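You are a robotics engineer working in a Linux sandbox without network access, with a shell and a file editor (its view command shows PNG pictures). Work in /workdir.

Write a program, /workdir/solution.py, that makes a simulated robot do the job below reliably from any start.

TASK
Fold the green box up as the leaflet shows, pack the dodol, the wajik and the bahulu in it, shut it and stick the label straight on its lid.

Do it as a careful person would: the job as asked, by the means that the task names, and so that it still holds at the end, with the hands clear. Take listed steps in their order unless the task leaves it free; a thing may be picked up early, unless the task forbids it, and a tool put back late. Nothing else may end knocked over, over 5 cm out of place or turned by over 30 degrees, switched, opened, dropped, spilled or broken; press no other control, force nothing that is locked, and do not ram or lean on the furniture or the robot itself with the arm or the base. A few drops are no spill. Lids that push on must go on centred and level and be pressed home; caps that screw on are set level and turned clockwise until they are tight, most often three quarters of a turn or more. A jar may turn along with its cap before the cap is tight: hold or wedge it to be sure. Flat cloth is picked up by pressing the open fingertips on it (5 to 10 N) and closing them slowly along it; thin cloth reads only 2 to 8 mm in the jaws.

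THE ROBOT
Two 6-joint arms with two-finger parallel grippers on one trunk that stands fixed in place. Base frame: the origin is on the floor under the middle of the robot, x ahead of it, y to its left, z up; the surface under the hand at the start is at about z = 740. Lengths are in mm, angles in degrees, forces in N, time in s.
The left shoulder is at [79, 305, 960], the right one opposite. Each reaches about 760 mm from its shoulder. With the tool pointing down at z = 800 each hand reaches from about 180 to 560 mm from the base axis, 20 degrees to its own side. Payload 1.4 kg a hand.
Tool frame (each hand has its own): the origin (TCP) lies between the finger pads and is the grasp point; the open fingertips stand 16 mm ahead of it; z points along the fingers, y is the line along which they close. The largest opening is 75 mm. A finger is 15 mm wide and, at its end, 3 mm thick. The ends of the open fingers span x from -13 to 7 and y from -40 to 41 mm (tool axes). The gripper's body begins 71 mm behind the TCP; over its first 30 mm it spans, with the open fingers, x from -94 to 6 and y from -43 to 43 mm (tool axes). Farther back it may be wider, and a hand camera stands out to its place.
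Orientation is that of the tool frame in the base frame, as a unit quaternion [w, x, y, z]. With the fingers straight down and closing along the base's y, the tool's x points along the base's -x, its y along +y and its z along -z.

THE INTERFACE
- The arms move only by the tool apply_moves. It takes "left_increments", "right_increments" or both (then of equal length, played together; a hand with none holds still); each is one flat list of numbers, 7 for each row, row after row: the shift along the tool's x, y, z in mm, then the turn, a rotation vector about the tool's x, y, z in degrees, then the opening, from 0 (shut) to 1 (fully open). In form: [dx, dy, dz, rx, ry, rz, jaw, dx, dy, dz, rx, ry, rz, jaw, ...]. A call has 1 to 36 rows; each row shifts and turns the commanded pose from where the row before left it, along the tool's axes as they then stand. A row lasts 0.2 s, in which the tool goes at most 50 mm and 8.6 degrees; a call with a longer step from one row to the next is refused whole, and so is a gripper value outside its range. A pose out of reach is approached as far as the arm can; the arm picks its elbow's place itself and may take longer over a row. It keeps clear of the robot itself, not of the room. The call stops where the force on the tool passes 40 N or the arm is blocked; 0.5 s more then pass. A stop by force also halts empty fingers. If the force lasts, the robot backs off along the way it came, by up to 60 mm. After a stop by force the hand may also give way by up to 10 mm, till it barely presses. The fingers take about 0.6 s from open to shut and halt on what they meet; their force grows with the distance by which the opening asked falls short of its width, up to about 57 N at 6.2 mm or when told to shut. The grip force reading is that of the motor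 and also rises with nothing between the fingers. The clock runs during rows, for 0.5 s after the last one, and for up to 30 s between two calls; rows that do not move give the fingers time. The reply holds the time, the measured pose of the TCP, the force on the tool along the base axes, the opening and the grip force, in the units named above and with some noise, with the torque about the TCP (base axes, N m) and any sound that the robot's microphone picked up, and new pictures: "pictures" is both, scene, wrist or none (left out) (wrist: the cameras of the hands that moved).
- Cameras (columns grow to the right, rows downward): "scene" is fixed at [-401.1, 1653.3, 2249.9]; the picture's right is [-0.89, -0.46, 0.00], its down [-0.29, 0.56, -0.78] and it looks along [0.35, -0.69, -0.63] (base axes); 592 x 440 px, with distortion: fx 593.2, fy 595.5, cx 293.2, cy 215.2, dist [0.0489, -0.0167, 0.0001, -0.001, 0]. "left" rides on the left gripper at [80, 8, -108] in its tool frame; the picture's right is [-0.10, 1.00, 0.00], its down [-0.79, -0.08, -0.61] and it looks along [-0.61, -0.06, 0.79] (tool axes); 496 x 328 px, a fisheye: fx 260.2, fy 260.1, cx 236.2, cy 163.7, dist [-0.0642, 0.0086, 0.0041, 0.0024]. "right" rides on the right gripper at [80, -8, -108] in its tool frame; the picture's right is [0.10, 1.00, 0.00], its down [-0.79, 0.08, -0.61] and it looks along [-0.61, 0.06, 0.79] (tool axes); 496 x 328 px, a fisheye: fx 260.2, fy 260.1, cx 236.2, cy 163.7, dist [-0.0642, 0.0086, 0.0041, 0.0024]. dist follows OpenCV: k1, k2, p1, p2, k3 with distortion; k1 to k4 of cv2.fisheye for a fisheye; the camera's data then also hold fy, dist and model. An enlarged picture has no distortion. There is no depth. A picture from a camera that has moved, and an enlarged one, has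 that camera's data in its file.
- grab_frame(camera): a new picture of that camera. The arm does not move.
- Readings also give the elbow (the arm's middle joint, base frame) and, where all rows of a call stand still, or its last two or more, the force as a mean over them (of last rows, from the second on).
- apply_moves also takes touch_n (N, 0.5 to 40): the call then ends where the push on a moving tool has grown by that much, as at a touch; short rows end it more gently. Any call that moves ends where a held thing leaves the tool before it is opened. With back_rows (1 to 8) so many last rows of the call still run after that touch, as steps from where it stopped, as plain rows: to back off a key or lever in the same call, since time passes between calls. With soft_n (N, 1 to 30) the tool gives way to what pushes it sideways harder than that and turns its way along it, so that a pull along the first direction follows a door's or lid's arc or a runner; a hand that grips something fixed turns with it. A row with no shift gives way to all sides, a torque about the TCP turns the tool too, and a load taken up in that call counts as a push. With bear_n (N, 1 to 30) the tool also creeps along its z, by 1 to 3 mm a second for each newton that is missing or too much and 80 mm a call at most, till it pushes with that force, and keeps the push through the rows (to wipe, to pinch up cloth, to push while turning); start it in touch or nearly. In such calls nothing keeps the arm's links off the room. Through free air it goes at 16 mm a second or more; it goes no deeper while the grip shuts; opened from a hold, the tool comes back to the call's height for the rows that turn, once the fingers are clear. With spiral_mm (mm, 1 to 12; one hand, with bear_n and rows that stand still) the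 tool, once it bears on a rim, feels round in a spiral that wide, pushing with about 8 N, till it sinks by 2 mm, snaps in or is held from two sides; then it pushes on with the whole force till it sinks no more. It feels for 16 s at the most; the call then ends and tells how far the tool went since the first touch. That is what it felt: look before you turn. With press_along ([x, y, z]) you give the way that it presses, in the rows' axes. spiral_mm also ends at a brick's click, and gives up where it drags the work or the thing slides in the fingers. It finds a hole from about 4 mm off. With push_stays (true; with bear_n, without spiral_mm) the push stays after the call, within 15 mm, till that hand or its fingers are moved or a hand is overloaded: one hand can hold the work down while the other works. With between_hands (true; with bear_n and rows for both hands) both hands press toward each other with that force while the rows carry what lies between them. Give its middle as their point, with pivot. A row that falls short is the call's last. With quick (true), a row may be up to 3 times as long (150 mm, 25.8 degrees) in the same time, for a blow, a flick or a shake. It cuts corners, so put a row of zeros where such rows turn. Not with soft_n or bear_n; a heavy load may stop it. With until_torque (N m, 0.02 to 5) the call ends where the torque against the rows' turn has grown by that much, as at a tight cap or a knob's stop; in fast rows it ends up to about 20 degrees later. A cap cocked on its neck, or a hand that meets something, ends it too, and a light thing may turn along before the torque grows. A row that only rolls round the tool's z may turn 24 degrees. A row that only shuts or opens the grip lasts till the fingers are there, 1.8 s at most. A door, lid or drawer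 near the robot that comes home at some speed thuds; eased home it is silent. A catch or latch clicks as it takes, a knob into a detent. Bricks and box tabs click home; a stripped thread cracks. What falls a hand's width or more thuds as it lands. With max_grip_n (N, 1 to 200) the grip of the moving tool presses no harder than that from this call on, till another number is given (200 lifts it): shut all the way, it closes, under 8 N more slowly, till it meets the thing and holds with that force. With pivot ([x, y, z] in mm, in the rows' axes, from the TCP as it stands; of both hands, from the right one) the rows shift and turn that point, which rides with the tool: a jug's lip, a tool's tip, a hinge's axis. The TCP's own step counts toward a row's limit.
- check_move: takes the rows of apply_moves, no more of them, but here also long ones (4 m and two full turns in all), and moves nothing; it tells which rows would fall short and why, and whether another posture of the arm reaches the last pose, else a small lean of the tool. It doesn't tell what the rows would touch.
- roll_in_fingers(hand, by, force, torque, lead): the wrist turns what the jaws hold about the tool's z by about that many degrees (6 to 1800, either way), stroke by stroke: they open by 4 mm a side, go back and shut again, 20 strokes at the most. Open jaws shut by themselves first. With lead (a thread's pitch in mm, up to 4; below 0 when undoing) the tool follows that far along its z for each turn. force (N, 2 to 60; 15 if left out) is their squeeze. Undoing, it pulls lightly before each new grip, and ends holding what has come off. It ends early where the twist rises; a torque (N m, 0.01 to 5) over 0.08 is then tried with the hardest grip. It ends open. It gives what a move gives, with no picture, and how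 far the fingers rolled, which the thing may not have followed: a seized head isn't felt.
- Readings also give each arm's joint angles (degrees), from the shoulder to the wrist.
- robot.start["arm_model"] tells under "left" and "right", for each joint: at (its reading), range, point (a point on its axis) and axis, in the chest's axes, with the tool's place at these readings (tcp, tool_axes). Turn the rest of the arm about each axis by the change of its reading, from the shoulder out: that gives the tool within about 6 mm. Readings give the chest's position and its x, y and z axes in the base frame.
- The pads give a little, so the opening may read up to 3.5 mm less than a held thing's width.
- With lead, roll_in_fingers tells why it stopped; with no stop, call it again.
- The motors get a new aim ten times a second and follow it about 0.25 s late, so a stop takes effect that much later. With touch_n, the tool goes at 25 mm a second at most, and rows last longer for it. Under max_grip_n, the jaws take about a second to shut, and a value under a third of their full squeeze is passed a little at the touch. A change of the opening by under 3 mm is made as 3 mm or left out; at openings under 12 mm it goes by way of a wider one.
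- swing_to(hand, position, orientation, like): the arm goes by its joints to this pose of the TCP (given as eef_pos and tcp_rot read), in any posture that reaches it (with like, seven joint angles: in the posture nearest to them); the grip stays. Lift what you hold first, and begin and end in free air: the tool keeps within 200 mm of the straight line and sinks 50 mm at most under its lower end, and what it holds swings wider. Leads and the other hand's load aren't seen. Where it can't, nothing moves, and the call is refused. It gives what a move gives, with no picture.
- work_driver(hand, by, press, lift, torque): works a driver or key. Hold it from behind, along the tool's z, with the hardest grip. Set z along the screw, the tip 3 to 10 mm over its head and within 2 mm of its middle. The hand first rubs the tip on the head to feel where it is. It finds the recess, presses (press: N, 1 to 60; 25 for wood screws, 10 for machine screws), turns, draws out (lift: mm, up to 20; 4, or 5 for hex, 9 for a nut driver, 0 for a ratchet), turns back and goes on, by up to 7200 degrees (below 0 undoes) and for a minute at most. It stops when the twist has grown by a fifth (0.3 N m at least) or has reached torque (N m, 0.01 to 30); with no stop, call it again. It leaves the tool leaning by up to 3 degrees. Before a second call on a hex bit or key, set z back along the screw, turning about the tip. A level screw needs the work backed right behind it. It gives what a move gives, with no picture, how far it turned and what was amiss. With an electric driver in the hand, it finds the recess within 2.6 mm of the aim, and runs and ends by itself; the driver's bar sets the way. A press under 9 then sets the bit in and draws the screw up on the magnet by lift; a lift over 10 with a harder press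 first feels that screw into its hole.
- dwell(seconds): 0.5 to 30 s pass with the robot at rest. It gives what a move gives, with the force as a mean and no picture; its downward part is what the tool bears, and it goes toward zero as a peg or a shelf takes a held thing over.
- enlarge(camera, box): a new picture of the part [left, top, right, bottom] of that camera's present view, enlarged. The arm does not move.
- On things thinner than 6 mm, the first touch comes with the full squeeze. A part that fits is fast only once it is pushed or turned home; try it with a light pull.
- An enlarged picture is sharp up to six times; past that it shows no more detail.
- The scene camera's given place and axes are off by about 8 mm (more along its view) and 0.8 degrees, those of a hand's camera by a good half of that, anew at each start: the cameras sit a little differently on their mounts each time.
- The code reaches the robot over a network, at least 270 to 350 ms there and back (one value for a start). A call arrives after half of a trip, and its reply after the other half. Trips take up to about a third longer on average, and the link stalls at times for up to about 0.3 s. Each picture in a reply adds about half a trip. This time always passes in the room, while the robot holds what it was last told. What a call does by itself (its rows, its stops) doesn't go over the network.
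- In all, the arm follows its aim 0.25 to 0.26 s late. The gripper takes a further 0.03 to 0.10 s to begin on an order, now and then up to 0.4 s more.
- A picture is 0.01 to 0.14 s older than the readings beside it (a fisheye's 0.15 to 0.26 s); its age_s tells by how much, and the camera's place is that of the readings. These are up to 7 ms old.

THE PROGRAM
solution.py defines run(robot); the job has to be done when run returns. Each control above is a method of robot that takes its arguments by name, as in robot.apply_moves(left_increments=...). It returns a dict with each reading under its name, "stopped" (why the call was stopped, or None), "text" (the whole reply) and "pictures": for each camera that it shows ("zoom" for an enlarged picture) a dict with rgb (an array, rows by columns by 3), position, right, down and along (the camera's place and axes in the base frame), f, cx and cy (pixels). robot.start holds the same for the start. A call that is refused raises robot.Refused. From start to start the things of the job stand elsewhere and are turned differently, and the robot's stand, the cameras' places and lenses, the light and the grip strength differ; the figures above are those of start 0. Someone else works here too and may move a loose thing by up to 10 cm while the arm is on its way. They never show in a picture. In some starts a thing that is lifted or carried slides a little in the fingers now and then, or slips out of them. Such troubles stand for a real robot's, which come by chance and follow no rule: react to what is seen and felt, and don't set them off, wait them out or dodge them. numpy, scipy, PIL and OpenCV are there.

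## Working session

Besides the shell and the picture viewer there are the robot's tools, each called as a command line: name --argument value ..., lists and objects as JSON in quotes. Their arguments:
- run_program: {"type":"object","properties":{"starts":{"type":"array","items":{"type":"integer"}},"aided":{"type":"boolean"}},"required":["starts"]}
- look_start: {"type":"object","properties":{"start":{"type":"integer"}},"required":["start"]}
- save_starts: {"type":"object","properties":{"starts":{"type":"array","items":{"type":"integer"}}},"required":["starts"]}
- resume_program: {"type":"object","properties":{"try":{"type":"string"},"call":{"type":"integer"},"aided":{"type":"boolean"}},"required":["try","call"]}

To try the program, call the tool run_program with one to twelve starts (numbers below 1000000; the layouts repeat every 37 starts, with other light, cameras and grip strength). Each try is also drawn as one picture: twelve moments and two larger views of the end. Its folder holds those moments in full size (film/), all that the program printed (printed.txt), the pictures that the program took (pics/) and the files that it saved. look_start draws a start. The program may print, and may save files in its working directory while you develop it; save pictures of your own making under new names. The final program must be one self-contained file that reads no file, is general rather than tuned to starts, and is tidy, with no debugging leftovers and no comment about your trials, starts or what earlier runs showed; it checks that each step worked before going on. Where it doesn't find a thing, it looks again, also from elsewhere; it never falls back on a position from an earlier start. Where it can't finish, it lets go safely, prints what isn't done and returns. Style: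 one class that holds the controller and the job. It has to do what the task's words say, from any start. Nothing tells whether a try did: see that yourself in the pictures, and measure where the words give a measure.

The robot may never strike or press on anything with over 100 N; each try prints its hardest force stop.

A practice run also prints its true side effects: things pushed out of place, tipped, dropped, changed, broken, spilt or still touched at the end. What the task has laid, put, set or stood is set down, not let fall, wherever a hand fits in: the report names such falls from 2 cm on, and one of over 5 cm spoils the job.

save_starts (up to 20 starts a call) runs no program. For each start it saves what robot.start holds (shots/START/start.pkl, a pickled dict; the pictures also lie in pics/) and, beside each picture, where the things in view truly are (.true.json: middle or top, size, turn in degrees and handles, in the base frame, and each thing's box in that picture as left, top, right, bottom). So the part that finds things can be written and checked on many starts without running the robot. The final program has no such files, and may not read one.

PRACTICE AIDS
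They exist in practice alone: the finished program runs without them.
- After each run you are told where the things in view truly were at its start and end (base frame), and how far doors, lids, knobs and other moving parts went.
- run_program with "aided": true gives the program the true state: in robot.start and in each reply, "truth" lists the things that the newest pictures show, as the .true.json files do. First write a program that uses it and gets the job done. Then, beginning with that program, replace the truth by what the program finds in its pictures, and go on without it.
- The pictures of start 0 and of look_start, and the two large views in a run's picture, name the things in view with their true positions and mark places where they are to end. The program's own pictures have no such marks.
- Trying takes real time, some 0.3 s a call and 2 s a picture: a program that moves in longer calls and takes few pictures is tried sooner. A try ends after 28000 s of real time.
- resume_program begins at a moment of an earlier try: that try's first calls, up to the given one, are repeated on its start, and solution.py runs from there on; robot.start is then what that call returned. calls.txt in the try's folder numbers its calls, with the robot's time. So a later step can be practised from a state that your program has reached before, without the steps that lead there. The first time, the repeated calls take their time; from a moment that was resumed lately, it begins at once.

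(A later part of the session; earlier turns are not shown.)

```bash
cd /workdir && cat ex/dev.py ex/x1.py mk.sh sim/par.py sim/go.py sim/film.py; nproc; free -g
```

```text
import os, pickle, re, time, traceback
np.set_printoptions(precision=1, suppress=True, linewidth=220)
START = int(re.findall(r'start(\d+)', os.getcwd() + 'start0')[0])
OUT = open('out.txt', 'w', buffering=1)
def say(*a): print(*a, file=OUT)
class Spy:
    def __init__(s, robot):
        s.r, s.start, s.n, s.truth, s.Refused = robot, robot.start, 0, {}, robot.Refused
        s.note(robot.start)
    def note(s, r):
        s.fresh = {t['name']: t for t in r.get('truth', [])}; s.truth.update(s.fresh)
        for k, v in r.items():
            if ('sound' in k or 'heard' in k or 'micro' in k): say('   SOUND', k, v)
        if r.get('stopped'): say('   STOPPED', r['stopped'])
        return r
    def __getattr__(s, k):
        f = getattr(s.r, k)
        def g(**kw): s.n += 1; return s.note(f(**kw))
        return g
class Dev(Packer):
    def __init__(s, robot):
        s.views = []; super().__init__(Spy(robot))
    def now(s, n): return s.robot.truth.get('green box ' + {'front': 'front wall', 'back': 'back wall', 'tuck': 'tuck flap'}.get(n, n.replace('inner', 'inner wall').replace('outer', 'outer wall').replace('top', 'wall top').replace('wing', 'lid wing')), {}).get('now', 0.0)
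    def cheat(s):
        for n in list(s.panels)[1:]: s.angles[n] = s.now(n)
    def state(s, tag, *hs):
        o = f"[{s.robot.n}] {tag} t={s.reply['t']}"
        B = s.box
        for h in hs:
            M = s.where(h); o += f" | {h[0]} tip{carry(inv(B), M[:3, 3])} err{(M[:3, 3] - s.arms[h].goal[:3, 3]) @ B[:3, :3]} F{s.reply[h + '_wrist_force'] @ B[:3, :3]} w{s.width(h)}"
        tr = s.robot.fresh.values()
        say(o, *[f"B{t['centre'][0]:.0f},{t['centre'][1]:.0f},{t['centre'][2]:.0f},{t['yaw']:.0f},{t['tilt']}" for t in tr if t['name'] == 'green box'],
            *[''.join(w[0] for w in t['name'].split()[2:]) + '=%.1f' % t['now'] for t in sorted(tr, key=lambda t: t['name']) if 'now' in t and abs(t['now']) > .5])
    def look(s, h, free=None, view=None):
        view = view or s.shoot(h); t = time.time(); n = len(s.box_places)
        f = super().look(h, free, view)
        s.views.append(dict(h=h, n=s.robot.n, reply={k: v for k, v in s.reply.items() if k not in ('pictures', 'text')}, camera=view.camera, q=view.q, force=s.arms[h].force, contact=s.arms[h].contact, truth=dict(s.robot.truth), fit=f and dict(eye=f.eye, normal=f.normal, pull=f.pull), place=len(s.box_places) - 1))
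        say(f"  look {h} [{s.robot.n}]", 'NONE' if f is None else f"hits {f.hits} {f.share:.2f} misfit {s.looks[-1].misfit:.0f} place {s.box_places[-1]} {'NEW' * (len(s.box_places) > n)} " + ' '.join(f'{k}={v:.1f}({s.now(k):.1f})' for k, v in f.angles.items()), f'{time.time() - t:.1f}s')
        return f
    def dump(s):
        pickle.dump(dict(views=s.views, start={k: v for k, v in s.robot.start.items()}, learnt={h: s.arms[h].learnt for h in HANDS}), open('log.pkl', 'wb'))
def run(robot):
    p = Dev(robot)
    try: experiment(p)
    except Exception: say(traceback.format_exc())
    p.dump()

LEVER = {'front': (63.2, (-70, -45, 45, 70)), 'tuck': (58.2, (-50, 0, 50))}
for h_ in HANDS:
    s_ = SIDE[h_]
    LEVER.update({h_ + ' inner': (64, (0,)), h_ + ' front ear': (52, (-82 * s_,)), h_ + ' back ear': (52, (82 * s_,)), h_ + ' wing': (56.5, (181 * s_,))})
def best(p, options, solids=()):
    out = None
    for o in options:
        q, spare = p.motor_angles(o.hand, p.box @ np.array(o.poses))
        if spare.min() < 1: continue
        o.score = min(p.room(o.hand, q, o.jaw, None, solids).min(), spare.min() * 3, 15) - o.cost
        if out is None or o.score > out.score: out = o
    if out is None or out.score + out.cost < 0: raise Snag('no option')
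    return out
def lever_options(p, name, top, back):
    P = p.panels[name]; L, spots = LEVER[name]
    for h in HANDS:
        for s in spots:
            for flip in (1, -1):
                for lean in (0, 12, -12, 24, -24):
                    A = P.hinge + P.axis * s - P.way * back + Z * HALF_CARD
                    x = P.axis * flip; along = -Z * cos(lean) + x * sin(lean); sg = np.sign(np.cross(-Z, x) @ P.way); cx = -6.5 * np.sign(lean)
                    f = lambda a, w, up=0, A=A, x=x, along=along, sg=sg, cx=cx: shift(0, 0, up) @ swing(A, P.axis, a) @ hand_pose(A, along, x, (cx, -sg * w / 2, 0))
                    yield SimpleNamespace(hand=h, f=f, sg=sg, cx=cx, L=L + back, jaw=OPEN, cost=abs(lean) / 4, poses=[f(-3, 75, 55), f(-3, 75), f(top / 2, L), f(top, L)], info=(s, flip, lean))
def lever(p, name, press, grip, top=46, back=5, quick=False):
    o = best(p, lever_options(p, name, top, back)); h = o.hand
    p.park(OTHER[h]); p.travel(h, p.box @ o.poses[0], OPEN); p.look(h); B = p.box; f = lambda *a: B @ o.f(*a)
    p.move({h: f(-3, 75, 10)}, 20); p.settle(h); p.state(f'lever {name} {h} {o.info} press {press} grip {grip}', h)
    p.move({h: [to(f(-3, 75), force=-Z * 3, at=(o.cx, -o.sg * 18, 0), rows=2), to(rows=2), to(force=-Z * press, rows=3)]})
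    p.move({h: to(f(-3, o.L), jaw=0, rows=5)}, max_grip_n=grip); p.state('shut', h)
    p.move({h: [to(f(top, o.L), at=(o.cx, -o.sg * o.L / 2, 0))]}); p.state('up', h)
    p.move({h: [to(f(top, 75), jaw=OPEN, rows=3), f(top / 2, 75), to(force=(0, 0, 0)), f(10, 75, 60)]}, max_grip_n=200); p.state('rel', h)
    p.touched = True; p.cheat(); p.look(h, {name: 10})
    return p.angles[name]
def pinch_options(p, name, spots, top, grab, moves=()):
    P = p.panels[name]
    for h in HANDS:
        for s in spots:
            for flip in (1, -1):
                for lean in (0, 15, -15, 30, -30):
                    x = P.axis * flip; along = -P.way * cos(lean) + x * sin(lean)
                    G = hand_pose(P.hinge + P.axis * s + P.way * 32, along, x)
                    f = lambda a, off=0, up=0, G=G: swing(P.hinge, P.axis, a) @ shift(-Z * off + P.way * up) @ G
                    yield SimpleNamespace(hand=h, f=f, jaw=OPEN, cost=abs(lean) / 6, poses=[f(grab, 8, 50), f(grab, 8), f(90), f(top)], info=(s, flip, lean))
def pinch(p, name, spots, top, grip=20):
    grab = min(p.angles[name] + 36, 90)
    o = best(p, pinch_options(p, name, spots, top, grab)); h = o.hand
    p.park(OTHER[h]); p.travel(h, p.box @ o.poses[0], OPEN); p.look(h, {name: 5}); B = p.box
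    p.move({h: B @ o.f(grab, 8)}, 15); p.state(f'pinch {name} {h} {o.info}', h)
    p.move({h: to(B @ o.f(grab), jaw=0, rows=5)}, max_grip_n=grip); p.state('shut', h)
    o.a = grab
    return o
def fold_to(p, o, a, B=None):
    B = p.box if B is None else B
    p.move({o.hand: [to(B @ o.f(k), force=-Z * 2) for k in np.linspace(o.a, a, int(abs(a - o.a) / 7) + 2)[1:]]}); o.a = a; p.state(f'fold {a}', o.hand)
def let_go(p, o, B=None):
    B = p.box if B is None else B
    p.move({o.hand: [to(jaw=OPEN, rows=3, force=(0, 0, 0)), B @ o.f(o.a, 0, 60)]}, max_grip_n=200); p.state('free', o.hand); p.touched = True; p.cheat()
def holder(p, h, q2, jaw2, spots, solids):
    G = []
    for spot in spots:
        for tilt in (0, 20, 35):
            for hd in range(0, 360, 45) if tilt else (0,):
                for roll in range(0, 360, 45):
                    M = pose(spin(np.array((cos(hd), sin(hd), 0)), float(tilt)) @ spin(Z, float(roll)) @ spin(Y, 180.), (*spot, 3))
                    low = min([(x, y, 0) for x in (-6.5, 6) for y in (-2.7, 2.7)], key=lambda c: M[2, :3] @ c)
                    if (p.finger[:, :3] @ M[2, :3]).min() > -6: G.append((M @ shift(-np.array(low)), tilt))
    cost = np.array([g[1] for g in G]) / 6; G = np.array([g[0] for g in G])
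    q, spare = p.motor_angles(h, p.box @ G); ok = spare > 8; G, q, cost = G[ok], q[ok], cost[ok]
    r = p.room(h, q, 0, None, solids); ok = r > 0; G, q, r, cost = G[ok], q[ok], r[ok], cost[ok]
    for qq in q2: r = np.minimum(r, p.room(h, q, 0, (qq, jaw2)))
    k = (np.minimum(r, 25) - cost).argmax(); return G[k], r[k]
def push_options(p, name, L, spots, a0, top):
    P = p.panels[name]
    for h in HANDS:
        for s in spots:
            for flip in (1, -1):
                for lean in (0, 15, -15, 30, -30):
                    for tilt in (0, 12):
                        x = P.axis * flip; along = (-Z * cos(tilt) - P.way * sin(tilt)) * cos(lean) + x * sin(lean)
                        def f(a, up=0, out=0, s=s, x=x, along=along, tilt=tilt, lean=lean):
                            d = lambda a: P.way * cos(a) + Z * sin(a)
                            tip = P.hinge + P.axis * s + d(a) * L - d(max(a, 90 - tilt)) * 13 + d(max(a, 90 - tilt) - 90) * 4.2 + P.way * out
                            tip[2] = max(tip[2], 3) + up
                            return hand_pose(tip, along, x, (-6.5 * np.sign(lean), 0, 0))
                        yield SimpleNamespace(hand=h, f=f, jaw=0, cost=abs(lean) / 6 - tilt / 6, poses=[f(a0, 50, 6), f(a0, 0, 6), f(60), f(100), f(top)], info=(s, flip, lean, tilt))
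def experiment(p):
    k = START // 37
    views = {h: p.prepare(h, p.robot.start['pictures'][h]) for h in HANDS}
    for h in HANDS: say(p.fit_mount(views[h])); p.look(h, view=views[h])
    for h in HANDS: p.park(OTHER[h]); p.calibrate(h, 9); say(p.arms[h].learnt)
    for h, spot in (('right', (40, 0)), ('left', (-40, 0))):
        for x, al in (((0, -1, 0), (0, 0, -1)), ((1 * SIDE[h] * -1, .3, 0), (0, .35, -1))):
            G = p.box @ hand_pose((*spot, 3), al, x); p.park(OTHER[h]); p.travel(h, shift(0, 0, 30) @ G, 20); p.move({h: shift(0, 0, 8) @ G}, 15); p.look(h)
            for F in (4, 15, 28):
                p.move({h: to(G, force=-Z * F, rows=3)}); p.state(f'press {F}', h); keep = pickle.dumps((p.looks, p.box_places, p.doubt, {g: p.arms[g].learnt for g in HANDS})); p.look(h)
                p.looks, p.box_places, p.doubt, L = pickle.loads(keep)
                for g in HANDS: p.arms[g].learnt = L[g]
            p.move({h: [to(G, force=(0, 0, 0), rows=3), shift(0, 0, 40) @ G]})
    press, grip, back = [(15, 8, 5), (25, 10, 5), (28, 15, 5), (22, 6, 5), (25, 12, 9), (18, 11, 7)][k % 6]
    for _ in range(3):
        if lever(p, 'left inner', press, grip, back=back) > 10: break
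    o = pinch(p, 'left inner', (0,), 130); fold_to(p, o, 90)
    B = planar(p.box[0, 3] + 62, 10, -90); p.move({o.hand: [B @ o.f(90)]}, 8); p.state('moved', o.hand)
    p.box_places.append(np.array([B[0, 3], B[1, 3], -90])); p.adjust()
    try: fold_to(p, o, 130); fold_to(p, o, 140)
    except Snag as e: say(e)
    fold_to(p, o, 70); let_go(p, o); p.look(o.hand, {'left inner': 10, 'left top': 10})
    for _ in range(3):
        if lever(p, 'front', press, grip, top=42, back=back) > 10: break
    else: lever(p, 'front', 25, 13, top=42)
    a0 = p.angles['front']; o = best(p, [o for o in push_options(p, 'front', 63, (-40, 40), a0, 165) if o.info[0] * SIDE[o.hand] > 0]); h = o.hand; g = OTHER[h]
    H, r = holder(p, g, p.motor_angles(h, p.box @ np.array(o.poses))[0], 0, [(x, 35) for x in (-75, -55, 55, 75)], p.solids(angles={'front': 150}, but=[n for n in p.panels if 'front' not in n and 'left inner' != n]))
    say('push', h, o.info, 'hold', H[:3, 2:].T, r)
    p.park(g); p.travel(h, p.box @ o.poses[0], 0); p.look(h, {'front': 5}); B = p.box
    p.travel(g, B @ H @ shift(0, 0, -35), 0)
    p.move({g: [B @ H @ shift(0, 0, -8), to(B @ H, force=-Z * 3, rows=2), to(force=-Z * 22, rows=3)], h: B @ o.poses[1]}, 15); p.state('hold', h, g)
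    d = lambda a: B[:3, :3] @ (-Y * cos(a) + Z * sin(a))
    p.move({h: [to(B @ o.f(a0), force=-d(a0) * 2.5, rows=2), to(rows=1)] + [to(B @ o.f(a), force=-d(a) * 2.5 + d(a + 90) * 2) for a in np.linspace(a0, 70, 8)]}); p.state('70', h); cur = 70
    for top, F, hold in [[(110, 0, 0), (135, 0, 0), (150, 0, 0), (170, 0, 0), (170, 5, 0), (170, 5, 30)], [(170, 3, 10), (170, 3, 30), (170, 15, 10)], [(170, 3, 30), (170, 3, 60)], [(170, 3, 60), (170, 25, 5)], [(170, 3, 0), (170, 3, 120)], [(170, 3, 3)] * 5][k % 6]:
        p.move({h: [to(B @ o.f(a), force=d(a + 90) * 2.5) for a in np.linspace(cur, top, int((top - cur) / 8) + 2)] + [to(force=-Z * (F + 2), rows=2)]}); p.state(f'at {top} {F}', h)
        for _ in range(-(-hold // 30)): p.wait(min(hold, 30))
        if hold: p.state(f'held {hold}', h)
        cur = 45
        p.move({h: [to(force=(0, 0, 0))] + [B @ o.f(a) for a in np.linspace(top, cur, 10)]}); p.state('back', h)
    p.wait(5); p.state('5s'); p.wait(30); p.state('35s')
    p.move({g: [to(force=(0, 0, 0), rows=2), B @ H @ shift(0, 0, -50)], h: B @ o.f(cur, 50, 5)}); p.cheat(); p.touched = True; p.look(h, {'front': 10})
    for name in ('right inner', 'right back ear', 'left back ear', 'right wing'):
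        try: lever(p, name, press, grip, back=back)
        except Snag as e: say(name, e)
#!/bin/bash
# mk.sh [experiment]: builds solution.py
cd /workdir
if [ -z "$1" ]; then cat src/*.py > solution.py; else cat src/[0-8]*.py ex/dev.py ex/$1.py > solution.py; fi
python3 -m pyflakes solution.py 2>/dev/null; python3 -c "import ast;ast.parse(open('solution.py').read())"
CARD_DENSITY, MU_CARD, MU_FINGER, MU_PAD, PAD, IMPRATIO, LIMITS, INNER_END = 190, .5, .55, 1.0, 30, 10, (-20, 140), 227.5
FEEDER_OFF = (-42.5, 0, -75)
FEEDER = [(cube((-60, -59, 0), (55, 59, 74.9)), (50, 52, 58))]
LEAFLETS = {}
LEAFLET = [(carry(swing(np.zeros(3), Y, 25.), cube((0, -150, 0), (4, 150, 220))), (200, 200, 195))]
def crease(s, a, dt):
    s.peak = np.maximum(s.peak, a); my = .085 / 111 * s.clen
    s.rest = np.minimum(np.maximum(s.rest, .6 * (a - 15)), a + 14)
    s.rest += np.maximum(.68 * (a - 12) - s.rest, 0) * dt / 15
    s.m.qpos_spring[s.ca] = np.radians(s.rest); s.m.jnt_stiffness[s.cj] = my / np.radians(np.maximum(s.peak - .6 * (s.peak - 15), 15) * .9)
def extras(s): pass
"""go.py start [file]: runs a program on my stand-in, in sim/out/run_startN"""
import sys, os, time
os.environ['OPENBLAS_NUM_THREADS'] = '1'; sys.path.insert(0, '/workdir/sim'); import sim, pickle
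n = int(sys.argv[1]); src = open(sys.argv[2] if len(sys.argv) > 2 else '/workdir/solution.py').read()
d = f'/workdir/sim/out/run_start{n}'; os.makedirs(d, exist_ok=True); os.chdir(d); open('prog.py', 'w').write(src); sys.path.insert(0, d)
t = time.time(); import prog; r = sim.Robot(n); r.film = True
if hasattr(prog, 'OUT'): r.log = prog.OUT
try: prog.run(r)
finally: pickle.dump(r.frames, open('frames.pkl', 'wb')); print(n, 'robot', round(r.d.time), 's; real', round(time.time() - t), 's; calls', r.calls)
"""film.py start calls [fx,fy,fz] [f]"""
import sys, pickle; sys.path.insert(0, '/workdir/sim'); from sim import *
n = int(sys.argv[1]); r = Robot(n); F = dict(pickle.load(open(f'/workdir/sim/out/run_start{n}/frames.pkl', 'rb'))); ims = []
frm = eval(sys.argv[3]) if len(sys.argv) > 3 else (330, 330, 300)
for c in eval(sys.argv[2]):
    r.d.qpos[:] = F[c]; mj.mj_forward(r.m, r.d); im = r.snap(frm, f=float(sys.argv[4]) if len(sys.argv) > 4 else 480).copy(); cv2.putText(im, str(c), (4, 16), 0, .55, (255, 255, 0), 1); ims.append(im)
while len(ims) % 3: ims.append(ims[0] * 0)
cv2.imwrite('/workdir/v/f.png', np.vstack([np.hstack(ims[i:i + 3]) for i in range(0, len(ims), 3)])[..., ::-1])
2
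               total        used        free      shared  buff/cache   available
Mem:               3           0           3           0           0           3
Swap:              0           0           0
```

```bash
cd /workdir && cat sim/sim.py
```

```text
"""My own rough stand-in for the robot, for catching logic errors. Units inside MuJoCo: m."""
import glob, json, pickle, os, sys, time
import mujoco as mj
exec(''.join(open(f).read() for f in sorted(glob.glob('/workdir/src/[0-2]*.py'))))
from scipy.spatial import ConvexHull
def S(v): return ' '.join('%.6g' % x for x in np.ravel(v))
def PQ(M): q = Rotation.from_matrix(M[:3, :3]).as_quat(); return f'pos="{S(M[:3, 3] / 1e3)}" quat="{S(q[[3, 0, 1, 2]])}"'
def cube(lo, hi): return np.array([(x, y, z) for x in (lo[0], hi[0]) for y in (lo[1], hi[1]) for z in (lo[2], hi[2])], float)
def prism(o, z0, z1): return np.array([(*p, z) for p in o for z in (z0, z1)], float)
TN = lambda n: 'green box ' + {'front': 'front wall', 'back': 'back wall', 'tuck': 'tuck flap'}.get(n, n.replace('inner', 'inner wall').replace('outer', 'outer wall').replace('top', 'wall top').replace('wing', 'lid wing'))
exec(open('/workdir/sim/par.py').read())
class Refused(Exception): pass
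class Robot:
    Refused = Refused
    def __init__(s, start):
        n = start % 37; s.rng = R = np.random.default_rng(start)
        s.st0 = st = pickle.load(open(f'/workdir/shots/{n}/start.pkl', 'rb')); s.P = P = Packer(SimpleNamespace(start=st))
        T = {t['name']: t for f in glob.glob(f'/workdir/shots/{n}/pics/*.true.json') for t in json.load(open(f))['things']}
        s.meshes, s.polys, s.warned = [], [], {}
        def geom(body, name, V, rgb, mu=.5, mass=None, ct=(1, 1), extra=''):
            V = np.array(V, float); H = ConvexHull(V); k = len(s.meshes); s.meshes.append(f'<mesh name="m{k}" vertex="{S(V[H.vertices] / 1e3)}"/>')
            if rgb is not None:
                for eq in np.unique(H.equations.round(4), axis=0):
                    F = V[abs(V @ eq[:3] + eq[3]) < .06]; c = F.mean(0); u = unit(F[0] - c); F = F[np.argsort(np.arctan2((F - c) @ np.cross(eq[:3], u), (F - c) @ u))]
                    s.polys.append((body, F, eq[:3], np.array(rgb, float)))
            lo, hi = V.min(0), V.max(0); isbox = abs(H.volume - np.prod(hi - lo)) < 1e-3 * H.volume
            shape = f'type="box" pos="{S((lo + hi) / 2e3)}" size="{S((hi - lo) / 2e3)}"' if isbox else f'type="mesh" mesh="m{k}"'
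            return f'<geom name="{name}#{k}" {shape} friction="{mu} .005 .0001" mass="{mass if mass is not None else H.volume * 1e-9 * CARD_DENSITY}" contype="{ct[0]}" conaffinity="{ct[1]}" {extra}/>'
        X_ = '<geom name="table#" type="plane" pos="0 0 .74" size="2 2 .1" friction=".55 .005 .0001" contype="1" conaffinity="7"/>'
        s.polys.append(('world', cube((120, -900, 740), (1000, 900, 740))[[0, 2, 6, 4]], Z, np.array((165, 165, 170.))))
        X_ += geom('world', 'plate', cube(PLATE[0], PLATE[1]), (45, 45, 50), ct=(1, 7))
        lab = T.get('label', dict(centre=[400, -380, 815], yaw=-90)); s.label0 = L = planar(*lab['centre'][:2], lab['yaw'], 815)
        s.feeder = F = L @ shift(FEEDER_OFF)
        for V, rgb in FEEDER: X_ += geom('world', 'feeder', carry(F, V), rgb, ct=(1, 7))
        s.leaflet = LF = planar(*LEAFLETS.get(n, (720, 0, 0)))
        for V, rgb in LEAFLET: X_ += geom('world', 'leaflet', carry(LF, V), rgb, ct=(1, 7))
        s.err, act, eq = {}, '', ''
        for h in HANDS:
            a = P.arms[h]; s.err[h] = e = R.normal(0, 1, 24) * np.r_[[2.2] * 6, .5, .5, .5, 10, 10, 3, .3, .3, .3, 3, 2.5, 5, [0] * 6] + ARM_MEAN
            X_ += f'<body {PQ(P.base(a, e))}>'
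            for i in range(6):
                X_ += f'<body name="{h}{i}" gravcomp="1"><inertial pos="{S(a.points[min(i + 1, 5)] / 1e3)}" mass="{(.3, .6, .6, .3, .2, .5)[i]}" diaginertia=".002 .002 .002"/><joint name="{h}{i}" pos="{S(a.points[i] / 1e3)}" axis="{S(a.axes[i])}" damping="{(6, 6, 5, .7, .7, .6)[i]}" armature="{(.03, .03, .03, .005, .005, .005)[i]}" frictionloss="{DEAD_BAND[i] / SOFTNESS[i] * R.uniform(.8, 1.25)}" solimpfriction=".99 .999 .001"/>'
                act += f'<position name="{h}{i}" joint="{h}{i}" kp="{np.degrees(1 / (SOFTNESS[i] * R.uniform(.96, 1.04) + GIVE[i]))}"/>'
            X_ += f'<body name="{h}" {PQ(a.tool)} gravcomp="1">'; D = (38, 38, 42); c = (2, 1 + 4)
            X_ += geom(h, h + ' palm', cube((-94, -43, -108), (6, 43, -86)), D, mass=.1, ct=c) + geom(h, h + ' motor', prism([(-44 + 28.5 * cos(k), 28.5 * sin(k)) for k in range(0, 360, 45)], -211, -108), D, mass=.1, ct=c)
            X_ += geom(h, h + ' camera', cube((74, 8 * SIDE[h] - 11, -147), (97, 8 * SIDE[h] + 11, -125)), None, mass=.02, ct=c) + geom(h, h + ' stalk', cube((-20, -4, -146), (80, 4, -138)), None, mass=.02, ct=c)
            for sg in (1, -1):
                b = f'{h}f{sg}'; m = np.array((1, sg, 1))
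                X_ += f'<body name="{b}" gravcomp="1"><joint name="{b}" type="slide" axis="0 {sg} 0" range="-.001 .0375" damping="60" armature=".5"/>'
                lv = lambda z, x, t: [(u, v, z) for u in (x, 6.3) for v in (.3, t)]
                X_ += geom(b, h + ' finger', np.array(lv(0, -7, 2.7) + lv(-28, -28, 7)) * m, D, MU_FINGER, .02, c, 'priority="1"') + geom(b, h + ' finger', np.array(lv(-28, -28, 7) + lv(-74, -62, 24.5)) * m, D, MU_FINGER, .02, c, 'priority="1"')
                X_ += geom(b, h + ' pad', np.array([(u, v, z) for z, x in ((-.5, -6.5), (-PAD, -6.5 - .7 * PAD)) for u in (x, 6) for v in (0, 1)]) * m, None, MU_PAD, .005, c, 'priority="2" condim="4"') + '</body>'
            X_ += '</body>' * 8; eq += f'<joint joint1="{h}f1" joint2="{h}f-1" solref=".004 1" solimp=".99 .999 .001"/>'
            act += f'<position name="{h}jaw" joint="{h}f1" kp="36000" forcerange="-114 114"/>'
        G = (38, 98, 62)
        def panel(name):
            p = P.panels[name]; o = p.outline; x = f'<body name="{name}">' if p.parent else f'<body name="floor" {PQ(planar(*T["green box"]["centre"][:2], T["green box"]["yaw"]))}><freejoint/>'
            if p.parent:
                x += f'<joint name="{name}" pos="{S(p.hinge / 1e3)}" axis="{S(p.axis)}" range="{LIMITS[0]} {LIMITS[1]}" damping=".002" armature="2e-5" stiffness=".1" solreflimit=".004 1"/>'
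            if name == 'front': parts = [cube((-97, -117.3, 0), (-11, -54.1, 3)), cube((11, -117.3, 0), (97, -54.1, 3)), cube((-11, -107, 0), (11, -54.1, 3))]
            elif name == 'floor': parts = [cube((-98.3, -54.1, 0), (98.3, 54.1, 3))]
            elif 'inner' in name: parts = [prism(np.clip(o, -INNER_END, INNER_END), 0, 3)]
            else: parts = [prism(o, 0, 3)]
            x += ''.join(geom(name, name, V, G, MU_CARD, ct=(4, 7)) for V in parts)
            if name == 'floor':
                for sx in (1, -1):
                    for sy in (1, -1): s.polys.append((name, np.c_[np.array(SLOT[:4]) * (sx, sy), [3.05] * 4], Z, np.array((110, 112, 115.))))
            if 'inner' in name:
                for sy in (1, -1): s.polys += [(name, np.array([(x_ * p.way[0], y * sy, z) for x_, y in ((INNER_END, 18.5), (232, 18.5), (232, 38.5), (INNER_END, 38.5))]), Z * np.sign(z - 1), np.array(G, float)) for z in (0, 3)]
            return x + ''.join(panel(k) for k, v in P.panels.items() if v.parent == name) + '</body>'
        X_ += panel('floor')
        for i, (k, rgb, m) in enumerate((('dodol', (70, 42, 28), .08), ('wajik', (205, 165, 60), .07), ('bahulu', (150, 35, 45), .02))):
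            t = T.get(k, dict(centre=[300 + 110 * i, 480], yaw=40 * i))
            X_ += f'<body name="{k}" {PQ(planar(*t["centre"][:2], t["yaw"], 749.1))}><freejoint/>' + geom(k, k, cube((-23, -42.5, -9), (23, 42.5, 9)), rgb, .6, m, (4, 7)) + '</body>'
            s.polys.append((k, cube((-17, -19, 9.1), (17, 19, 9.1))[[0, 2, 6, 4]], Z, np.array((215, 212, 200.))))
        X_ += f'<body name="label" {PQ(L)}><freejoint/><inertial pos="0 0 0" mass=".002" diaginertia="1e-5 1e-5 1e-5"/>' + geom('label', 'label', cube((-30, -40, 0.1), (30, 40, .7)), (225, 220, 205), .8, .002, (4, 3)) + '</body>'
        eq += '<weld name="feed" body1="label" solref=".02 1"/><weld name="stick" body1="lid" body2="label" active="false"/>'
        for h in HANDS: eq += f'<connect name="{h} tab" body1="{h} inner" body2="floor" anchor="0 0 0" active="false" solref=".005 1"/>'
        s.m = m = mj.MjModel.from_xml_string(f'<mujoco><compiler angle="degree" autolimits="true"/><option timestep=".002" integrator="implicitfast" cone="elliptic" impratio="{IMPRATIO}"><flag multiccd="enable"/></option><default><geom solref=".005 1" solimp=".95 .99 .001"/></default><asset>{"".join(s.meshes)}</asset><worldbody>{X_}</worldbody><equality>{eq}</equality><actuator>{act}</actuator></mujoco>')
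        s.d = d = mj.MjData(m); s.ja = {h: np.array([m.joint(f'{h}{i}').qposadr[0] for i in range(6)]) for h in HANDS}
        s.cn = list(P.panels)[1:]; s.cj = np.array([m.joint(k).id for k in s.cn]); s.ca = m.jnt_qposadr[s.cj]
        s.clen = np.array([norm(P.panels[k].outline[0] - P.panels[k].outline[-1]) for k in s.cn]) * R.uniform(.85, 1.2); s.rest = np.zeros(len(s.cn)); s.peak = np.zeros(len(s.cn))
        s.cmd, s.aim, s.jaw, s.grip, s.jawnow, s.hist, s.sounds, s.frames = {}, {}, dict.fromkeys(HANDS, 1.), dict.fromkeys(HANDS, 57.), dict.fromkeys(HANDS, 1.), [], [], []
        for h in HANDS:
            s.cmd[h] = P.read_pose(h) @ shift(0, 0, -TIP); s.aim[h] = q = P.joints(h); d.qpos[s.ja[h]] = np.radians(q - P.arms[h].at + s.offset(h, q))
            for sg in (1, -1): d.joint(f'{h}f{sg}').qpos = .0375
        s.rays = {}; s.gname = [m.geom(i).name.split('#')[0] for i in range(m.ngeom)]; s.pinch = {}; s.cpu = time.process_time(); s.calls = 0; s.hooks = []
        s.idle(.5); s.start = dict(s.reply(HANDS), arm_model=st['arm_model']); s.start['pictures']['scene'] = st['pictures']['scene']
    def __getstate__(s): return {k: v for k, v in s.__dict__.items() if k not in ('P', 'rays', 'frames')}
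    def __setstate__(s, v): s.__dict__.update(v); s.P = Packer(SimpleNamespace(start=s.st0)); s.rays = {}; s.frames = []; s.cpu = time.process_time()
    def offset(s, h, q): return s.err[h][:6] + s.err[h][18:] * s.P.torques(s.P.arms[h], q)
    def q(s, h): q = np.degrees(s.d.qpos[s.ja[h]]) + s.P.arms[h].at; i = s.m.actuator(h + '0').id; return q - s.offset(h, q - s.err[h][:6]) + GIVE * s.d.actuator_force[i:i + 6]
    def B(s, name): b = s.d.body(name); return pose(b.xmat.reshape(3, 3), b.xpos * 1e3)
    def warn(s, k, v=0):
        if v >= s.warned.get(k, -1) * 1.5 + .5 or k not in s.warned: s.warned[k] = v; print(f'   SIM t={s.d.time:.1f} call {s.calls}: {k} {v:.1f}', file=s.log if hasattr(s, 'log') else sys.stdout)
    def force(s, h):
        F = np.zeros(3); f = np.zeros(6)
        for i, c in enumerate(s.d.contact):
            a, b = (s.gname[g] for g in c.geom); pa, pb = (x.split()[0] == h and x.split()[-1] in ('finger', 'pad', 'palm', 'motor', 'camera', 'stalk') for x in (a, b))
            if pa == pb: continue
            mj.mj_contactForce(s.m, s.d, i, f); F += c.frame.reshape(3, 3).T @ f[:3] * (1 if pb else -1); own, oth = (b, a) if pb else (a, b)
            if f[0] > .2 and (own.split()[-1] not in ('finger', 'pad') or oth in ('plate', 'feeder', 'leaflet')): s.warn(f'{own} touches {oth}', f[0])
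        return F
    def tick(s):
        m, d = s.m, s.d; s.hist = (s.hist + [dict(s.aim)])[-9:]
        for h in HANDS:
            q = s.hist[0][h]; i = m.actuator(h + '0').id; d.ctrl[i:i + 6] = np.radians(q - s.P.arms[h].at + s.offset(h, q))
            s.jawnow[h] += np.clip(s.jaw[h] - s.jawnow[h], -1, 1).clip(*np.array((-1, 1)) * .02 / (.6 if s.grip[h] > 50 else 1)); w = d.joint(h + 'f1').qpos[0]
            d.ctrl[i + 6] = max(s.jawnow[h] * .0375 - (.0032 if s.jawnow[h] < .005 else 0), w - 2 * s.grip[h] / 36000 - .0001); s.jawnow[h] = max(s.jawnow[h], w / .0375 - .1) if w > .0035 else s.jawnow[h]
        crease(s, np.degrees(d.qpos[s.ca]), .02); extras(s)
        mj.mj_step(m, d, 10)
    def idle(s, t):
        for _ in range(int(t / .02 + .5)): s.tick()
    def lag(s): t = time.process_time() - s.cpu; s.calls += 1; s.idle(.16 + min(t, 2)); [f(s) for f in s.hooks]
    def apply_moves(s, left_increments=None, right_increments=None, max_grip_n=None, pictures=None, touch_n=None, quick=False):
        rows = {h: np.reshape(r, (-1, 7)) for h, r in zip(HANDS, (left_increments, right_increments)) if r is not None}; s.lag(); stopped = None; more = {}
        for h, r in rows.items():
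            if len(r) > 36 or norm(r[:, :3]).max() > 50 * (1 + 2 * quick) or norm(r[:, 3:6]).max() > 8.6 * (1 + 2 * quick) or r[:, 6].min() < 0 or r[:, 6].max() > 1: raise Refused('bad rows')
            if max_grip_n: s.grip[h] = min(max_grip_n, 57)
        F0 = {h: s.force(h) for h in rows}
        for i in range(len(r)):
            a0, a1 = dict(s.aim), {}
            for h, r in rows.items():
                s.cmd[h] = s.cmd[h] @ motion(r[i, [3, 4, 5, 0, 1, 2]]); a1[h], spare = s.P.solve(s.P.arms[h], s.cmd[h] @ shift(0, 0, TIP)); s.jaw[h] = r[i, 6]
                if spare < -3: s.warn(h + ' out of reach', -spare)
            for h in rows:
                c, rad = s.P.balls(h, a1[h], s.jaw[h] * 75); o = OTHER[h]; c2, r2 = s.P.balls(o, a1.get(o, s.aim[o]), s.jaw[o] * 75)
                g = (box_distance(c, *PLATE) - rad).min(), (norm(c[:, None] - c2) - rad[:, None] - r2).min()
                if g[0] < 20: s.warn(h + ' near plate', 20 - g[0])
                if g[1] < 22: s.warn('arms near', 22 - g[1])
            n = 10 if not touch_n else max(10, int(max(norm(r[i, :3]) for r in rows.values()) * 2))
            for k in range(n):
                for h in rows: s.aim[h] = a0[h] + (a1[h] - a0[h]) * (k + 1) / n
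                s.tick()
            F = {h: s.force(h) for h in rows}
            if any(norm(F[h]) > 40 or (touch_n and norm(F[h] - F0[h]) > touch_n) for h in rows):
                stopped = 'force'
                for h in rows: s.aim[h] = s.q(h); s.cmd[h] = s.P.chain(s.P.arms[h], s.aim[h])[0] @ shift(0, 0, -TIP)
                break
        s.idle(.66); return s.reply(list(rows) if pictures in ('wrist', 'both') else (), stopped)
    def dwell(s, seconds): s.lag(); s.idle(seconds); return s.reply(())
    def grab_frame(s, camera): s.lag(); r = s.reply([camera]); s.idle(.3); s.cpu = time.process_time(); return r
    def reply(s, cams, stopped=None):
        r = {'stopped': stopped, 't': round(s.d.time, 1), 'chest position': [0, 0, 960.], 'pictures': {}, 'text': ''}
        for h in HANDS:
            M = s.P.chain(s.P.arms[h], s.q(h))[0]; q = Rotation.from_matrix(M[:3, :3]).as_quat(); w = s.d.joint(h + 'f1').qpos[0] * 2e3
            r.update({h + '_eef_pos': carry(M, (0, 0, -TIP)).round(1).tolist(), h + '_tcp_rot': q[[3, 0, 1, 2]].round(3).tolist(), h + '_wrist_force': (s.force(h) + s.rng.normal(0, 1, 3)).round(1).tolist(), h + '_grip_width': round(max(w, 0), 1), h + '_gripper_force': abs(s.d.actuator(h + 'jaw').force[0]) / 2})
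            if h in cams:
                c = dict(s.st0['pictures'][h]); E = M @ s.P.arms[h].mount; c.update(position=E[:3, 3], right=E[:3, 0], down=E[:3, 1], along=E[:3, 2])
                c['rgb'] = s.render(s.B(h) @ s.P.arms[h].mount @ motion(s.err[h][12:18]), c, h); r['pictures'][h] = c
        if s.sounds: r['sound'] = ', '.join(s.sounds); s.sounds = []
        r['truth'] = [dict(name=TN(k), now=v) for k, v in zip(s.cn, np.degrees(s.d.qpos[s.ca]))]
        for k in ('floor', 'dodol', 'wajik', 'bahulu', 'label'):
            M = s.B(k); r['truth'].append(dict(name='green box' if k == 'floor' else k, centre=(M[:3, 3] + Z * 1.5 * (k == 'floor')).tolist(), yaw=heading(M), tilt=round(np.degrees(np.arccos(min(1, M[2, 2]))))))
        if getattr(s, 'film', False): s.frames.append((s.calls, s.d.qpos.copy()))
        s.cpu = time.process_time(); return r
    def render(s, E, cam, key, size=(496, 328), over=2):
        w, h = size[0] * over, size[1] * over
        if key not in s.rays:
            uv = (np.stack(np.meshgrid(np.arange(w), np.arange(h)), -1) + .5) / over - .5; p = (uv - (cam['cx'], cam['cy'])) / (cam['f'], cam.get('fy', cam['f'])); r = norm(p) + 1e-9
            if cam.get('model') == 'fisheye':
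                t = np.linspace(0, 1.6, 400); k = cam['dist']; t = np.interp(r, t * (1 + t**2 * (k[0] + t**2 * (k[1] + t**2 * (k[2] + t**2 * k[3])))), t)
            else: t = np.arctan(r)
            s.rays[key] = np.dstack([p * (np.sin(t) / r)[..., None], np.cos(t)]).astype(np.float32)
        rays = s.rays[key]; img = np.full((h, w, 3), 90, np.uint8); zb = np.full((h, w), 1e9, np.float32); Ei = inv(E); Ms = {}
        for body, F, n, rgb in s.polys:
            if body not in Ms: Ms[body] = s.B(body)
            M = Ei @ Ms[body]; V = F @ M[:3, :3].T + M[:3, 3]; nc = M[:3, :3] @ n; dd = nc @ V[0]
            if dd >= 0 or V[:, 2].max() < 5: continue
            V2 = np.roll(V, -1, 0); x0, y0, x1, y1 = 0, 0, w, h
            if V[:, 2].min() > 5:
                px = (project(cam, V + (V2 - V) * np.linspace(0, 1, 7)[:, None, None]).reshape(-1, 2) + .5) * over
                (x0, y0), (x1, y1) = np.clip(px.min(0) - 4, 0, (w, h)).astype(int), np.clip(px.max(0) + 5, 0, (w, h)).astype(int)
                if x1 <= x0 or y1 <= y0: continue
            N = np.cross(V, V2); N *= np.sign(N @ V.mean(0))[:, None]; D = rays[y0:y1, x0:x1] @ np.c_[nc, N.T].astype(np.float32)
            t = np.float32(dd) / np.minimum(D[..., 0], -1e-6); ok = t < zb[y0:y1, x0:x1]
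            for k in range(1, D.shape[2]): ok &= D[..., k] >= 0
            nw = Ms[body][:3, :3] @ n; zb[y0:y1, x0:x1][ok] = t[ok]; img[y0:y1, x0:x1][ok] = np.clip(rgb * (.62 + .3 * max(0, nw @ unit((.3, .2, .9))) + .12 * abs(nw @ unit((-.6, .7, .2)))), 0, 255)
        img = cv2.resize(img, size, interpolation=cv2.INTER_AREA).astype(np.float32)
        return np.clip(cv2.GaussianBlur(img, (0, 0), .6) + s.rng.normal(0, 2, img.shape), 0, 255).astype(np.uint8)
    def snap(s, frm=(-120, 420, 330), size=(420, 320), f=480):
        c = s.B('floor')[:3, 3] + (0, 0, 60); al = unit(-np.array(frm, float)); rt = unit(np.cross(al, Z))
        return s.render(pose(np.c_[rt, np.cross(al, rt), al], c + frm), dict(f=f, cx=size[0] / 2, cy=size[1] / 2), ('s', size, f), size, 1)
```

View /workdir/start0/pics/000_scene.png

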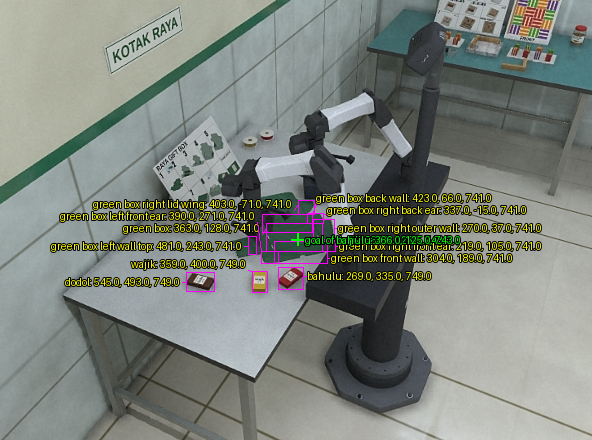

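```bash
cd /workdir && ls -t v | head -40; cut -c1-220 runs/020_start9/out.txt | grep -v "look" | tail -50; cat shots/0/pics/000_scene.true.json | head -c 3500
```

```text
a.png
b.png
[42] press 4 t=108.7 | r tip[42.8 -1.8  5.4] err[ 2.8 -2.   2.4] F[0.3 0.5 9.4] w20.2 B311,24,741,-86,0
[44] press 15 t=110.7 | r tip[41.2 -1.6  6.8] err[ 1.3 -1.8  3.8] F[ 0.4  1.9 19.8] w20.3 B311,24,741,-86,0
[46] press 28 t=112.9 | r tip[41.7 -6.6  4.6] err[ 1.8 -6.7  1.6] F[-0.8  1.  31.5] w20.3 B311,24,741,-86,0
[52] press 4 t=122.6 | r tip[40.6 -1.   9.4] err[ 0.6 -0.9  6.4] F[ 1.1 -0.8 10.6] w20.2 B311,24,741,-86,0
[54] press 15 t=124.9 | r tip[38.5  1.  10.7] err[-1.6  1.1  7.7] F[ 0.5 -0.2 21.2] w19.8 B311,24,741,-86,0
[56] press 28 t=126.9 | r tip[39.6 -1.2  8.5] err[-0.4 -1.1  5.5] F[-1.3  0.  33.5] w19.4 B311,24,741,-86,0
[63] press 4 t=141.0 | l tip[-40.5  -6.3   4.6] err[-0.6 -6.3  1.6] F[-1.6 -2.   8.6] w19.5 B311,24,741,-86,0
[65] press 15 t=143.2 | l tip[-40.2  -7.    7.1] err[-0.3 -7.   4.1] F[-2.3 -2.3 22.1] w19.4 B311,24,741,-86,0
[67] press 28 t=145.3 | l tip[-42.2  -8.6   7.1] err[-2.3 -8.6  4.1] F[-2.6 -0.5 34.9] w19.4 B311,24,741,-86,0
[73] press 4 t=155.0 | l tip[-44.2  -2.    8.5] err[-4.2 -1.9  5.5] F[-0.1 -2.5 11.1] w19.4 B311,24,741,-86,0
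[75] press 15 t=157.2 | l tip[-46.4   0.3  11.2] err[-6.4  0.4  8.2] F[-0.9 -3.4 28. ] w19.0 B311,24,741,-86,0
[77] press 28 t=159.3 | l tip[-51.6  -0.8  10.7] err[-11.6  -0.8   7.7] F[-2.6 -2.  38.1] w18.6 B311,24,741,-86,0
[84] lever left inner left (0, -1, 0) press 15 grip 8 t=170.2 | l tip[-200.3    1.3   12.9] err[0.3 1.3 1.8] F[-0.5 -1.  -1.3] w75.0 B311,24,742,-87,0
[86] shut t=174.5 | l tip[-199.1    4.9    5. ] err[-1.6  4.9  3.8] F[-2.1 -1.1 26.3] w69.3 B310,27,742,-87,0
[87] up t=176.8 | l tip[-191.3    1.2   31.2] err[-4.3  1.2  3.4] F[-1.6 -0.1 16.6] w57.0 B310,25,742,-87,0 liw=48.8
[88] rel t=179.7 | l tip[-200.1   -1.4   69.4] err[-0.1 -1.4 -0.1] F[ 1.   0.5 -1.4] w75.0 B309,25,742,-87,0 liw=20.2
[92] pinch left inner left (0, -1, 0) t=185.0 | l tip[-194.3   -3.1   23.5] err[-1.7 -3.1 -0.1] F[-3.5 -0.6  7.7] w75.0 B309,25,742,-87,0 liw=20.2
[93] shut t=187.0 | l tip[-185.4   -1.9   27.4] err[ 0.6 -1.9 -0.6] F[-0.7 -0.1 -0.1] w43.0 B312,13,742,-87,0 liw=22.1 low=2.8 lwt=1.7
[94] fold 90 t=189.1 | l tip[-171.3    0.7   30.1] err[-3.2  0.7 -3.4] F[ 0.6 -0.7  0. ] w0.0 B318,-20,742,-85,0 liw=21.6 lwt=1.3
[95] moved t=191.8 | l tip[-163.    67.    28.4] err[-2.9  0.7 -5.1] F[-0.3 -1.3  0.3] w0.0 B318,-20,742,-85,0 liw=21.6 lwt=1.3
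[96] fold 130 t=193.9 | l tip[-144.2    3.1   18. ] err[ 3.3  3.1 -8. ] F[-1.9 -1.8  0.9] w0.0 B318,-20,742,-85,0 liw=21.6 lwt=1.3
the left hand can't reach there
[97] fold 70 t=196.7 | l tip[-181.8   -0.8   26.5] err[-2.7 -0.8 -5.1] F[-0.  -0.1  0.2] w0.0 B318,-20,742,-85,0 liw=21.6 lwt=1.3
[98] free t=198.6 | l tip[-196.8    2.4   88.1] err[2.8 2.4 0.1] F[ 0.5  0.7 -1. ] w75.0 B318,-20,742,-85,0 liw=21.6 lwt=1.3
[104] lever front left (-70, 1, -24) press 15 grip 8 t=207.4 | l tip[ 75.4 -87.1  12.5] err[-0.6 -0.4 -1.1] F[ 0.8 -0.5 -0.7] w75.0 B318,-20,742,-85,0 lwt=1.3
[106] shut t=211.6 | l tip[ 75.5 -83.3  10.7] err[-0.4 -0.   6.8] F[-2.6 -0.7 23.8] w65.8 B316,-21,742,-86,0 lwt=1.2
[107] up t=214.1 | l tip[ 74.5 -67.5  26.1] err[-1.4  5.2 -1.7] F[-3.3 -1.3 16.3] w36.5 B315,-21,742,-86,0
[108] rel t=216.9 | l tip[ 77.2 -82.8  72.5] err[1.3 2.7 0.4] F[ 1.9  1.6 -1. ] w74.9 B316,-22,742,-86,0 lwt=1.2
[114] lever front left (-70, 1, -24) press 15 grip 8 t=223.3 | l tip[ 75.  -87.9  12.6] err[-1.  -1.2 -1.1] F[-1.6 -0.2 -0.3] w74.9 B316,-22,742,-86,0 lwt=1.2
[116] shut t=227.5 | l tip[ 74.5 -82.1  10.3] err[-1.4  1.1  6.4] F[-5.  -2.2 21.7] w63.4 B313,-22,742,-86,0 lwt=1.1
[117] up t=231.2 | l tip[ 74.6 -65.4  18.6] err[-1.3  7.3 -9.2] F[-2.   0.3 13.2] w18.2 B313,-22,742,-86,0 fw=11.0
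[118] rel t=234.2 | l tip[ 74.8 -84.3  73.5] err[-1.2  1.3  1.3] F[-0.9 -0.1 -0.1] w75.0 B313,-22,742,-86,0 fw=11.0 lwt=1.1
[123] lever front left (-70, 1, -24) press 15 grip 8 t=239.4 | l tip[ 76.1 -86.8  12.8] err[ 0.1 -0.2 -0.9] F[-0.6 -0.9 -0.9] w75.0 B313,-22,742,-86,0 fw=11.0 lwt=1.1
Traceback (most recent call last):
  File "solution.py", line 929, in run
    try: experiment(p)
         ~~~~~~~~~~^^^
  File "solution.py", line 1041, in experiment
    if lever(p, 'front', press, grip, top=42, back=back) > 10: break
       ~~~~~^^^^^^^^^^^^^^^^^^^^^^^^^^^^^^^^^^^^^^^^^^^^
  File "solution.py", line 960, in lever
    p.move({h: [to(f(-3, 75), force=-Z * 3, at=(o.cx, -o.sg * 18, 0), rows=2), to(rows=2), to(force=-Z * press, rows=3)]})
    ~~~~~~^^^^^^^^^^^^^^^^^^^^^^^^^^^^^^^^^^^^^^^^^^^^^^^^^^^^^^^^^^^^^^^^^^^^^^^^^^^^^^^^^^^^^^^^^^^^^^^^^^^^^^^^^^^^^^^^
  File "solution.py", line 376, in move
    self.send(orders, **options)
    ~~~~~~~~~^^^^^^^^^^^^^^^^^^^
  File "solution.py", line 418, in send
    raise Snag("the arm stopped: " + fault)
<run_path>.Snag: the arm stopped: left hand out of reach, approached as far as the arm canrow 6 (row 6: the arm would meet the robot's body; short by 18.0 mm and 3.0 degrees)

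{"time_s": 0.0, "things": [{"name": "green box", "centre": [363.0, 128.0, 741.0], "size": [196.0, 108.0, 3.0], "yaw": -136.0, "tilt": 0, "foot_top_z": [740.0, 743.0], "box": [266, 223, 322, 251]}, {"name": "dodol", "centre": [545.0, 493.0, 749.0], "size": [46.0, 85.0, 18.0], "yaw": -83.0, "tilt": 0, "foot_top_z": [740.0, 758.0], "box": [186, 272, 214, 291]}, {"name": "green box inside", "top": [366.0, 125.0, 743.0], "size": [152.0, 81.0], "yaw": -136.0}, {"name": "wajik", "centre": [359.0, 400.0, 749.0], "size": [46.0, 85.0, 18.0], "yaw": -155.0, "tilt": 0, "foot_top_z": [740.0, 758.0], "box": [252, 271, 267, 292]}, {"name": "bahulu", "centre": [269.0, 335.0, 749.0], "size": [46.0, 85.0, 18.0], "yaw": -15.0, "tilt": 0, "foot_top_z": [740.0, 758.0], "box": [278, 267, 303, 289]}, {"name": "label", "centre": [366.0, -204.0, 815.0], "size": [60.0, 80.0, 0.0], "yaw": -61.0, "tilt": 0, "foot_top_z": [815.0, 816.0]}, {"name": "green box right outer wall", "centre": [270.0, 37.0, 741.0], "moves": "turns", "axis": [-0.7, 0.72, 0.0], "pivot": [293.0, 59.0, 741.0], "now": -0.0, "shut_open": [90.0, 0.0], "box": [313, 219, 334, 241]}, {"name": "green box right wall top", "centre": [245.0, 13.0, 741.0], "moves": "turns", "axis": [-0.7, 0.72, 0.0], "pivot": [248.0, 15.0, 741.0], "now": 0.0, "shut_open": [90.0, 0.0]}, {"name": "green box right inner wall", "centre": [221.0, -11.0, 741.0], "handles": [[204.0, -28.0, 741.0]], "moves": "turns", "axis": [-0.7, 0.72, 0.0], "pivot": [243.0, 10.0, 741.0], "now": 0.0, "shut_open": [90.0, 0.0]}, {"name": "green box right back ear", "centre": [337.0, -15.0, 741.0], "handles": [[321.0, -25.0, 741.0]], "moves": "turns", "axis": [-0.7, 0.72, 0.0], "pivot": [355.0, 0.0, 741.0], "now": 0.0, "shut_open": [90.0, 0.0], "box": [307, 213, 323, 223]}, {"name":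 "green box right front ear", "centre": [219.0, 105.0, 741.0], "handles": [[209.0, 90.0, 741.0]], "moves": "turns", "axis": [-0.7, 0.72, 0.0], "pivot": [235.0, 123.0, 741.0], "now": -0.0, "shut_open": [90.0, 0.0], "box": [322, 239, 335, 251]}, {"name": "green box left front ear", "centre": [390.0, 271.0, 741.0], "handles": [[405.0, 281.0, 741.0]], "moves": "turns", "axis": [0.7, -0.72, 0.0], "pivot": [371.0, 256.0, 741.0], "now": -0.0, "shut_open": [90.0, 0.0], "box": [261, 251, 278, 263]}, {"name": "green box right lid wing", "centre": [403.0, -71.0, 741.0], "handles": [[394.0, -94.0, 741.0]], "moves": "turns", "axis": [-0.7, 0.72, 0.0], "pivot": [418.0, -53.0, 741.0], "now": 0.0, "shut_open": [90.0, 0.0], "box": [298, 200, 314, 214]}, {"name": "green box back wall", "centre": [423.0, 66.0, 741.0], "moves": "turns", "axis": [-0.72, -0.7, 0.0], "pivot": [401.0, 89.0, 741.0], "now": -0.0, "shut_open": [90.0, 0.0], "box": [262, 214, 312, 232]}, {"name": "green box front wall", "centre": [304.0, 189.0, 741.0], "moves": "turns", "axis": [0.72, 0.7, 0.0], "pivot": [326.0, 166.0, 741.0], "now": 0.0, "shut_open": [90.0, 0.0], "box": [274, 241, 327, 263]}, {"name": "green box left wall top", "centre": [481.0, 243.0, 741.0], "moves": "turns", "axis": [0.7, -0.72, 0.0], "pivot": [479.0, 240.0, 741.0], "now": 0.0, "shut_open": [90.0, 0.0], "box": [248, 236, 256, 254]}]}
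```

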